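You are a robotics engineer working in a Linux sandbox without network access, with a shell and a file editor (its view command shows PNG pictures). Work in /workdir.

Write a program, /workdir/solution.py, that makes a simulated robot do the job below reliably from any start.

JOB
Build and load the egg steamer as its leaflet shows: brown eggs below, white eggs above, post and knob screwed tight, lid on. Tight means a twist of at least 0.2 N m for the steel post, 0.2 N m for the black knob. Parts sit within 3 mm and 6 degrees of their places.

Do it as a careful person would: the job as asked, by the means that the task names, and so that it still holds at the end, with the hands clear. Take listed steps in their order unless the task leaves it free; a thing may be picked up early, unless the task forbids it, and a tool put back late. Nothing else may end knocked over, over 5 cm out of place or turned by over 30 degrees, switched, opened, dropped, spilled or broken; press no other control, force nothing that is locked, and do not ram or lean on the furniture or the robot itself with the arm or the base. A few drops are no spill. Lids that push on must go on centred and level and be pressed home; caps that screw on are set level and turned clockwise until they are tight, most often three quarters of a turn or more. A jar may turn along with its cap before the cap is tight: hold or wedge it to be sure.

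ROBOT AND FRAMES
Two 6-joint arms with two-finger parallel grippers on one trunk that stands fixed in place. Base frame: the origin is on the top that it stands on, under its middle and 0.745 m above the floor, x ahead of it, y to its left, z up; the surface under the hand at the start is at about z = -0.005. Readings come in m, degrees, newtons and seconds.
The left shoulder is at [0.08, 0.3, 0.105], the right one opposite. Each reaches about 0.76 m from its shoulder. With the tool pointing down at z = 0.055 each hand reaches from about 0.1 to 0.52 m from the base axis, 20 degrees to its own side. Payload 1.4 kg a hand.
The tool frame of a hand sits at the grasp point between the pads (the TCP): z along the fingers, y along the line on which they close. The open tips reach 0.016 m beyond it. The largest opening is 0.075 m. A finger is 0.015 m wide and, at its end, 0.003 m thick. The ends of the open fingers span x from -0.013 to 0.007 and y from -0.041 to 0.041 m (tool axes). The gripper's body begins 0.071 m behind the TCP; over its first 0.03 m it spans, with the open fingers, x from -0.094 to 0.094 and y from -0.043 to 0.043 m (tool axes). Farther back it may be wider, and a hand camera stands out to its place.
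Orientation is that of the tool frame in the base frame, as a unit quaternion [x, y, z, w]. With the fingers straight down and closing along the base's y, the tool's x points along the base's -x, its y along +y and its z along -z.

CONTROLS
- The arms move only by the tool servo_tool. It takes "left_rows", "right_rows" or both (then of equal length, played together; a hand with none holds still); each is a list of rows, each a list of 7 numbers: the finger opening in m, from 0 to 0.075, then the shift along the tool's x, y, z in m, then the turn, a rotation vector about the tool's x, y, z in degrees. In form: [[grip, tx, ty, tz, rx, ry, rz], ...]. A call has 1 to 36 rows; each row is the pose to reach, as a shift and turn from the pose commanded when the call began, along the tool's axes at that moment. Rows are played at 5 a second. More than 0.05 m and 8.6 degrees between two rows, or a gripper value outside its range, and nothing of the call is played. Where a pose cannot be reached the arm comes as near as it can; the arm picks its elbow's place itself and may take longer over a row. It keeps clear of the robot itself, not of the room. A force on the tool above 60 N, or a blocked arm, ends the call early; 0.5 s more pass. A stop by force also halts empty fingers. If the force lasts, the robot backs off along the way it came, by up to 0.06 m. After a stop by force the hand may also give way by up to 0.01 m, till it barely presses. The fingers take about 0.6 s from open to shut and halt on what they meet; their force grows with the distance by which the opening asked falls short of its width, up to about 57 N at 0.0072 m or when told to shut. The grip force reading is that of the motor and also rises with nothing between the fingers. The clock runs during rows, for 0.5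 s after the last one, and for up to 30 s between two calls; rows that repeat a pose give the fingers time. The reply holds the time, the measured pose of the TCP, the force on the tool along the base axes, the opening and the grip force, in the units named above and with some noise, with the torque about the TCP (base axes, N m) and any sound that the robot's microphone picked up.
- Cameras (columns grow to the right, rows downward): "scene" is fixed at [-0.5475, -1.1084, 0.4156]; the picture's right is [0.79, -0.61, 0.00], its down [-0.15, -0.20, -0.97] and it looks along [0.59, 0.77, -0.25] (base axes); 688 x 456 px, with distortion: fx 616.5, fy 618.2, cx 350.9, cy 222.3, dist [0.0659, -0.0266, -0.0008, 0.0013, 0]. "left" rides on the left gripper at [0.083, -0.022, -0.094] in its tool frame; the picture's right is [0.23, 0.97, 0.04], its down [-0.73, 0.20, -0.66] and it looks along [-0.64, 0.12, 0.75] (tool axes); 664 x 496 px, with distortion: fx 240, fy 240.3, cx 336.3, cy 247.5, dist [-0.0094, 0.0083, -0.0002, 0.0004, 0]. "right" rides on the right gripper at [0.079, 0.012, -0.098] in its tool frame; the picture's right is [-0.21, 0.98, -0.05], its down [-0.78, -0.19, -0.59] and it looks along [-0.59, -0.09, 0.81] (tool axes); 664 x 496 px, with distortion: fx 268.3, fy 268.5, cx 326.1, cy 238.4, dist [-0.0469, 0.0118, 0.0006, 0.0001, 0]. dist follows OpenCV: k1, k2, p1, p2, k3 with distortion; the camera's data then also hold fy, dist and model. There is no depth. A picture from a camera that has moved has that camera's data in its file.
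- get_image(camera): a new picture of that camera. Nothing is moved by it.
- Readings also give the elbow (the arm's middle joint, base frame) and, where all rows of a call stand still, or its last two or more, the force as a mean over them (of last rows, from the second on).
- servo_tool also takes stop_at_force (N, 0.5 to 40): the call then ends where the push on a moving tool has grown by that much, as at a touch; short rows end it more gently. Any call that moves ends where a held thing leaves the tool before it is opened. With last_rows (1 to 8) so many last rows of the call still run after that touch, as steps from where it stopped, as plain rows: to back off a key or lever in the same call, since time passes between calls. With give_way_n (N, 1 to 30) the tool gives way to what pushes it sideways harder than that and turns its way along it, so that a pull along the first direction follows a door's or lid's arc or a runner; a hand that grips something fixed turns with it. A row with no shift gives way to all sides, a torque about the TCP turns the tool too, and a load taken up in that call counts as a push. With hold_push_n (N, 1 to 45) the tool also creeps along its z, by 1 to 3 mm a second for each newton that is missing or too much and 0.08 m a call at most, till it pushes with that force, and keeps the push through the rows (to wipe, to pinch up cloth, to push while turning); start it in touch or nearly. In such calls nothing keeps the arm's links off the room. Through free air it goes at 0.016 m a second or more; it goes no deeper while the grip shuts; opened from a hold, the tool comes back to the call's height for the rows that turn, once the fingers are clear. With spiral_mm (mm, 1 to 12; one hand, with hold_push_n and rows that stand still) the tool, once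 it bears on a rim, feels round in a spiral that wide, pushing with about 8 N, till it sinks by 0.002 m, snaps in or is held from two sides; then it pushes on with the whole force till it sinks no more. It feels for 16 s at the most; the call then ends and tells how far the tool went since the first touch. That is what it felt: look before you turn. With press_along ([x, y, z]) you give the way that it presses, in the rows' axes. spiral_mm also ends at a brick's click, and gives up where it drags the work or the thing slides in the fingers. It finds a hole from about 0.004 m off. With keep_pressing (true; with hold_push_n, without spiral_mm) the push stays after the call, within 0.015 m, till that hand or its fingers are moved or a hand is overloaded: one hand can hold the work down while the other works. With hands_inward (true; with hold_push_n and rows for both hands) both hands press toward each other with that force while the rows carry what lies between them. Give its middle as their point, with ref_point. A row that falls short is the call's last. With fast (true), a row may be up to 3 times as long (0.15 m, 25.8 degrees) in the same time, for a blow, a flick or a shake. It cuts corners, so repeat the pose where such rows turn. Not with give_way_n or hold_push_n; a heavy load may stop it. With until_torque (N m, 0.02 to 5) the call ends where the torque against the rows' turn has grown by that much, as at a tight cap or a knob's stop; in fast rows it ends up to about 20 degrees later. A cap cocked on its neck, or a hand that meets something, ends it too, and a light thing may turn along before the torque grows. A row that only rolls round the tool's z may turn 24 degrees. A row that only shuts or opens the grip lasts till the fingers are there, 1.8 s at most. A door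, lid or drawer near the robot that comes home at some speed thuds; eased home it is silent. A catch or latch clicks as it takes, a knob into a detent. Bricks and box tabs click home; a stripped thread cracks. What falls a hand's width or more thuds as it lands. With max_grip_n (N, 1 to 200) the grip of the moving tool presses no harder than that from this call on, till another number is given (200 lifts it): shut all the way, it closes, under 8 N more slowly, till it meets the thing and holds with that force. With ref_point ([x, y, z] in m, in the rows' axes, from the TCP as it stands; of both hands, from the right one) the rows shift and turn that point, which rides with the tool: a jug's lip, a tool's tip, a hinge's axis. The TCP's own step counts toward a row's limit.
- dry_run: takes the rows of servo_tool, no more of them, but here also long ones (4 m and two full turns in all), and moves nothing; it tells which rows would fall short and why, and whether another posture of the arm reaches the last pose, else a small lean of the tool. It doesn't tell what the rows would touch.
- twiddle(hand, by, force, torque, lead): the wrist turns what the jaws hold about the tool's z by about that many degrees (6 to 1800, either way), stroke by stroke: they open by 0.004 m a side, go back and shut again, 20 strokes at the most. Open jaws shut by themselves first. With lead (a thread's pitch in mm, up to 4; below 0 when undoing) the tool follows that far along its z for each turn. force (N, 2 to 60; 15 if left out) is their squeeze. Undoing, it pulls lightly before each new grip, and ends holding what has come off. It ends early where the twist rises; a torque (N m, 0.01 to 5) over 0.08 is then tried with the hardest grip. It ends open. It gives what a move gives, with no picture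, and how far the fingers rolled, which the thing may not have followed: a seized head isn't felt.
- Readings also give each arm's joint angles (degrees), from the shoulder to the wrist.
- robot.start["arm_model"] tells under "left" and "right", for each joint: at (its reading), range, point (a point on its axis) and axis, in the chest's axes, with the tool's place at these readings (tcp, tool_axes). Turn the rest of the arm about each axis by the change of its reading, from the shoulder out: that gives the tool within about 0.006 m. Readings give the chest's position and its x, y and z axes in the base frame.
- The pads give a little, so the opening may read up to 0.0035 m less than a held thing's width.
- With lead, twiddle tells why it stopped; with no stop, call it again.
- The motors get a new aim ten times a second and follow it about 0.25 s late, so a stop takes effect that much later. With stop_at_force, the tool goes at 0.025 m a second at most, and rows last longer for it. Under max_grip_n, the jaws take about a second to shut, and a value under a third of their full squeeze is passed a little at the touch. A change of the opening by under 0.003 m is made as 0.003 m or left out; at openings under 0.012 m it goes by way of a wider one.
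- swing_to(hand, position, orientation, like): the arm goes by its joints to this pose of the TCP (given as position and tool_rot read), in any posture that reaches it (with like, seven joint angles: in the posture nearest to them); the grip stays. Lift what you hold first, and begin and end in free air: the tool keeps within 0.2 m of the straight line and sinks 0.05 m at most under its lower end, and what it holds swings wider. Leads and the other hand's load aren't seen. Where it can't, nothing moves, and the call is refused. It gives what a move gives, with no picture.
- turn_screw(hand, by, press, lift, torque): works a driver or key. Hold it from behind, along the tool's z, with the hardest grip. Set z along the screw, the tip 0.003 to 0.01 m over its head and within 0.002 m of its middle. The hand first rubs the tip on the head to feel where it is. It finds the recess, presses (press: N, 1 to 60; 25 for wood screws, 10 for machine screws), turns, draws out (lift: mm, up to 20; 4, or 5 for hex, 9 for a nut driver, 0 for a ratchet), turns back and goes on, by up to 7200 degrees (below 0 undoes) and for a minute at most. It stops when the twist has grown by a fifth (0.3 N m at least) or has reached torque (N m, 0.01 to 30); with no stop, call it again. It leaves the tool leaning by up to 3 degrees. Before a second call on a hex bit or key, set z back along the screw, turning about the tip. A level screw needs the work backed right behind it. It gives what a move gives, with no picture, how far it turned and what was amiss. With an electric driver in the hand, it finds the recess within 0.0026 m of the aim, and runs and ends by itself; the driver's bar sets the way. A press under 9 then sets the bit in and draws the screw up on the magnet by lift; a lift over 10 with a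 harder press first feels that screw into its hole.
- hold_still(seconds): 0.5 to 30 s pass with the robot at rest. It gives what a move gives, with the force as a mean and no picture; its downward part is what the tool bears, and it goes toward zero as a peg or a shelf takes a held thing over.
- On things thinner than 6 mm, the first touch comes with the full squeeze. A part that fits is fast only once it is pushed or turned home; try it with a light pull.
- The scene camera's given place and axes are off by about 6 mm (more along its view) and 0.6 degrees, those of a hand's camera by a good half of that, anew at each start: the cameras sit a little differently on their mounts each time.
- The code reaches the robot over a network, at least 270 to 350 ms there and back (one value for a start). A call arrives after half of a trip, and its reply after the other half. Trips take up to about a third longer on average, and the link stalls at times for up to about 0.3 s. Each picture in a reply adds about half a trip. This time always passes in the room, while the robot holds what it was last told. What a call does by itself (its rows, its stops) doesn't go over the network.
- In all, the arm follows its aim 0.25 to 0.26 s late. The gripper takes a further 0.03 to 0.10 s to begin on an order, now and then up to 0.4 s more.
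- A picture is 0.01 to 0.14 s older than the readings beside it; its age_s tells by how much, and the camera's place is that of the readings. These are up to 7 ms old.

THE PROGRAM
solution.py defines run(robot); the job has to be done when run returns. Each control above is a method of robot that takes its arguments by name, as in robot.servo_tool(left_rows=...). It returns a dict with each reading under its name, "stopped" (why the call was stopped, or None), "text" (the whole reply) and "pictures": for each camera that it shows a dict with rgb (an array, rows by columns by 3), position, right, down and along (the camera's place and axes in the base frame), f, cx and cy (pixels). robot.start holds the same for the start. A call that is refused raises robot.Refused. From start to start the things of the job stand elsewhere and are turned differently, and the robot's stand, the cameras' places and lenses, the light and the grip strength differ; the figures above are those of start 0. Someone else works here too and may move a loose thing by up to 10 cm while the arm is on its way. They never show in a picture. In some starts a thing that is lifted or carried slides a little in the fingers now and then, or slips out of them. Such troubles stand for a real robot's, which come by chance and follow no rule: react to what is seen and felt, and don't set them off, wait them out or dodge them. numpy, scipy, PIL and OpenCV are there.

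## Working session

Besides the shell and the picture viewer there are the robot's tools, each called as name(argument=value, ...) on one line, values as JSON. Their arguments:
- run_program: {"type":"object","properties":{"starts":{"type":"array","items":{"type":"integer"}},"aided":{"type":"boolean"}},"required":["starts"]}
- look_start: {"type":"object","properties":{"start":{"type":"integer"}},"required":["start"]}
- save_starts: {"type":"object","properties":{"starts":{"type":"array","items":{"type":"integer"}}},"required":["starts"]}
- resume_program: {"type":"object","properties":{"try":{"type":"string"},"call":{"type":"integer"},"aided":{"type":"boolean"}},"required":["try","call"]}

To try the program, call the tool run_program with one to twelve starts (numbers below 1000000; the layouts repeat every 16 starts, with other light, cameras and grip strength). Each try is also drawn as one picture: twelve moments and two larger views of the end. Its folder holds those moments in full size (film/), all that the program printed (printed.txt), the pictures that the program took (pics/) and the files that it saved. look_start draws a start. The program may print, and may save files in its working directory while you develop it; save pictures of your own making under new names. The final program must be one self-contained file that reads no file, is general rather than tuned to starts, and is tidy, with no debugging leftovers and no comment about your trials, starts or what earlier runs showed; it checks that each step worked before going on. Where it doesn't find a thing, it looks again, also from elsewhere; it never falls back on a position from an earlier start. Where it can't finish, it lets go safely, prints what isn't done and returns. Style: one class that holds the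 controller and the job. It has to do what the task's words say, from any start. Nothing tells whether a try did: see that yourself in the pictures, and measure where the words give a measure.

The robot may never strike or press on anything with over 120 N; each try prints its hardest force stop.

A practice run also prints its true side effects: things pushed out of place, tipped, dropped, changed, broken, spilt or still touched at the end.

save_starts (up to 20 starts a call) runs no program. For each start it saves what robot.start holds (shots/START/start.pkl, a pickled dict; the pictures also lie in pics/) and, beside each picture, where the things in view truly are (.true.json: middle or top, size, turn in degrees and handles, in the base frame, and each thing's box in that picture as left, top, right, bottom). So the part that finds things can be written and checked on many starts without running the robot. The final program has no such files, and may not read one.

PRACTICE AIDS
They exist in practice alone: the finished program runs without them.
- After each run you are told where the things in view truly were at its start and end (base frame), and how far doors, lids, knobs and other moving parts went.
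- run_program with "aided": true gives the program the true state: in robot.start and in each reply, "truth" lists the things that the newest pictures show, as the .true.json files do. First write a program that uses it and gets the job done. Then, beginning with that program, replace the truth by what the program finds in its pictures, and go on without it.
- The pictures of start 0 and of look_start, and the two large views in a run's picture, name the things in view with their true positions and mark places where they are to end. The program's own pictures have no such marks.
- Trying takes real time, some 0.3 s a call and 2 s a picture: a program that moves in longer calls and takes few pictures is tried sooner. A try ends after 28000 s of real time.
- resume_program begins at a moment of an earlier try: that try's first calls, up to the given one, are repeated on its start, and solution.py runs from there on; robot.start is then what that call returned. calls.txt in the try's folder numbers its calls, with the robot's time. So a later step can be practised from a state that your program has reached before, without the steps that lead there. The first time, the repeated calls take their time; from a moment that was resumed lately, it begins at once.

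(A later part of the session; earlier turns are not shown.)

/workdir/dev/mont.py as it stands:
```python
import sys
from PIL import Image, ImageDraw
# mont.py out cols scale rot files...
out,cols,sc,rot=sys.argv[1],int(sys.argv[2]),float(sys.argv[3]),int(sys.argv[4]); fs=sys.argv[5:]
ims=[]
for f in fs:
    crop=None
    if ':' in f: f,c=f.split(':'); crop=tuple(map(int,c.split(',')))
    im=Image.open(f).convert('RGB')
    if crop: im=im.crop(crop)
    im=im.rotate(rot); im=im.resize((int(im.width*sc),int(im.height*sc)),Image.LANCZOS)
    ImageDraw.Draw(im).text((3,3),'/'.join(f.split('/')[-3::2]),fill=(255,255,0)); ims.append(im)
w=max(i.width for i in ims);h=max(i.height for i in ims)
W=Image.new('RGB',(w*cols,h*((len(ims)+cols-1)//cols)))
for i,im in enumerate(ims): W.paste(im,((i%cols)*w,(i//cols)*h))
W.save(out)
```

run_program(starts=[637,638])

```text
start 637: the program ran to its end; ended at 1836 s after 765 calls; force stops 0; side effects: none; picture: runs/072_start637/film.png
truly, at the start (base frame, m): steamer base middle [0.256, -0.231, 0.021], turned -103.0 degrees; egg rack middle [0.173, -0.417, 0.0], turned 74.0 degrees; glass collar middle [0.416, -0.274, 0.03], turned 91.0 degrees; egg rack middle [0.449, 0.054, 0.0], turned 130.0 degrees; glass lid middle [0.392, -0.461, 0.031], turned 128.0 degrees; brown egg middle [0.069, -0.122, 0.019], turned 179.0 degrees; brown egg middle [0.098, 0.159, 0.019], turned 131.0 degrees; brown egg middle [0.134, -0.156, 0.019], turned -70.0 degrees; white egg middle [0.223, 0.164, 0.019], turned -157.0 degrees; white egg middle [0.087, 0.043, 0.019], turned -33.0 degrees; white egg middle [0.436, -0.129, 0.019], turned -86.0 degrees; steel post middle [0.397, -0.575, 0.001], turned 22.0 degrees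; black knob middle [0.13, -0.588, 0.004], turned -60.0 degrees; egg steamer leaflet middle [0.62, -0.294, 0.13], turned -96.0 degrees; egg holder middle [0.263, 0.014, 0.0], turned -88.0 degrees
truly, at the end (base frame, m): steamer base middle [0.257, -0.231, 0.021], turned -103.0 degrees; egg rack middle [0.257, -0.232, 0.032], turned 77.0 degrees; glass collar middle [0.257, -0.23, 0.061], turned 126.0 degrees; egg rack middle [0.258, -0.232, 0.098], turned 66.0 degrees; glass lid middle [0.257, -0.229, 0.131], turned -166.0 degrees; brown egg middle [0.247, -0.197, 0.044], turned -153.0 degrees; brown egg middle [0.233, -0.258, 0.044], turned 70.0 degrees; brown egg middle [0.293, -0.24, 0.044], turned -104.0 degrees; white egg middle [0.291, -0.246, 0.11], turned 124.0 degrees; white egg middle [0.254, -0.196, 0.11], turned 32.0 degrees; white egg middle [0.229, -0.253, 0.11], turned -48.0 degrees; steel post middle [0.257, -0.231, 0.077], turned 11.0 degrees; black knob middle [0.257, -0.231, 0.118], turned 125.0 degrees; yellow topping pot middle [0.106, -0.674, 0.017], turned 38.0 degrees; purple topping pot middle [0.223, -0.737, 0.017], turned 103.0 degrees; red topping pot middle [0.181, -0.799, 0.017], turned 48.0 degrees
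Trouble: the right hand was stopped: stopped in row 4 (right hand): the held thing left the tool; the commanded pose is now the measured one
The steamer is built and loaded.

start 638: the program ran to its end; ended at 2228 s after 882 calls; force stops 0; side effects: none; picture: runs/072_start638/film.png
truly, at the start (base frame, m): steamer base middle [0.259, 0.195, 0.031], turned 175.0 degrees; egg rack middle [0.299, -0.008, 0.008], turned 2.0 degrees; glass collar middle [0.494, 0.124, 0.041], turned -22.0 degrees; egg rack middle [0.659, 0.42, 0.008], turned -38.0 degrees; glass lid middle [0.457, -0.11, 0.042], turned 63.0 degrees; brown egg middle [0.505, 0.562, 0.029], turned 174.0 degrees; brown egg middle [0.239, 0.493, 0.029], turned 178.0 degrees; brown egg middle [0.342, 0.364, 0.036], turned -104.0 degrees; white egg middle [0.558, 0.284, 0.029], turned 9.0 degrees; white egg middle [0.239, 0.41, 0.029], turned -6.0 degrees; white egg middle [0.49, 0.339, 0.029], turned 15.0 degrees; steel post middle [0.166, -0.01, 0.01], turned 170.0 degrees; black knob middle [0.132, -0.186, 0.013], turned -38.0 degrees; purple topping pot middle [0.298, -0.303, 0.024], turned 26.0 degrees; bamboo turntable middle [0.411, -0.457, 0.016], turned -117.0 degrees; yellow topping pot middle [0.195, -0.217, 0.024], turned 47.0 degrees
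truly, at the end (base frame, m): steamer base middle [0.259, 0.195, 0.031], turned 174.0 degrees; egg rack middle [0.259, 0.194, 0.043], turned 55.0 degrees; glass collar middle [0.259, 0.194, 0.075], turned -16.0 degrees; egg rack middle [0.259, 0.194, 0.117], turned -68.0 degrees; glass lid middle [0.26, 0.195, 0.153], turned 83.0 degrees; white egg middle [0.222, 0.179, 0.13], turned 40.0 degrees; white egg middle [0.265, 0.234, 0.13], turned -46.0 degrees; white egg middle [0.291, 0.17, 0.13], turned 2.0 degrees; black knob middle [0.259, 0.195, 0.139], turned -141.0 degrees; green topping pot middle [0.138, -0.493, 0.024], turned 111.0 degrees; blue topping pot middle [0.23, -0.462, 0.024], turned 80.0 degrees; red topping pot middle [0.17, -0.342, 0.024], turned 68.0 degrees; carousel base middle [0.197, -0.576, 0.035], turned -102.0 degrees; purple topping pot middle [0.298, -0.303, 0.024], turned 26.0 degrees; yellow topping pot middle [0.195, -0.217, 0.024], turned 47.0 degrees; egg holder middle [0.395, 0.427, 0.008], turned -104.0 degrees
Trouble: the left hand was stopped: stopped in row 8 (left hand): the held thing left the tool; the commanded pose is now the measured one
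The steamer is built and loaded.
```

```bash
cd /workdir; cmp solution.py dev/final_v6.py && echo same
```

```text
same
```

```bash
cd /workdir; cmp solution.py runs/072_start638/solution.py && echo "solution.py is the file that was run"; python3 dev/mont.py dev/m.png 2 1.2 0 runs/072_start637/film/11_* runs/072_start638/film/11_*
```

```text
solution.py is the file that was run
```

View /workdir/dev/m.png

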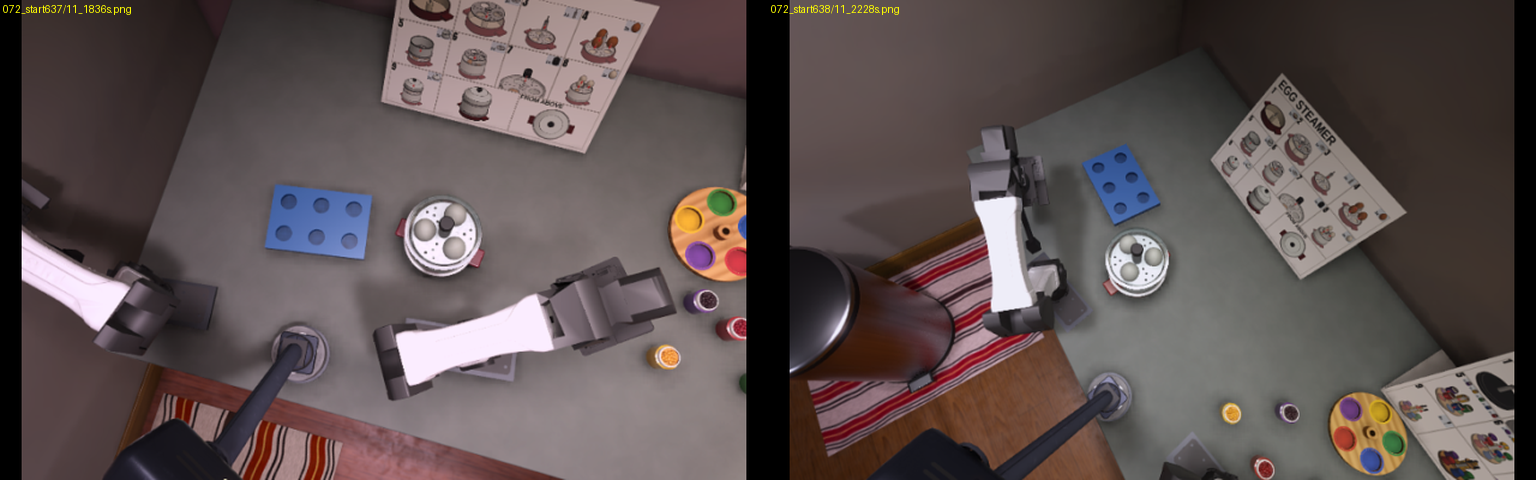

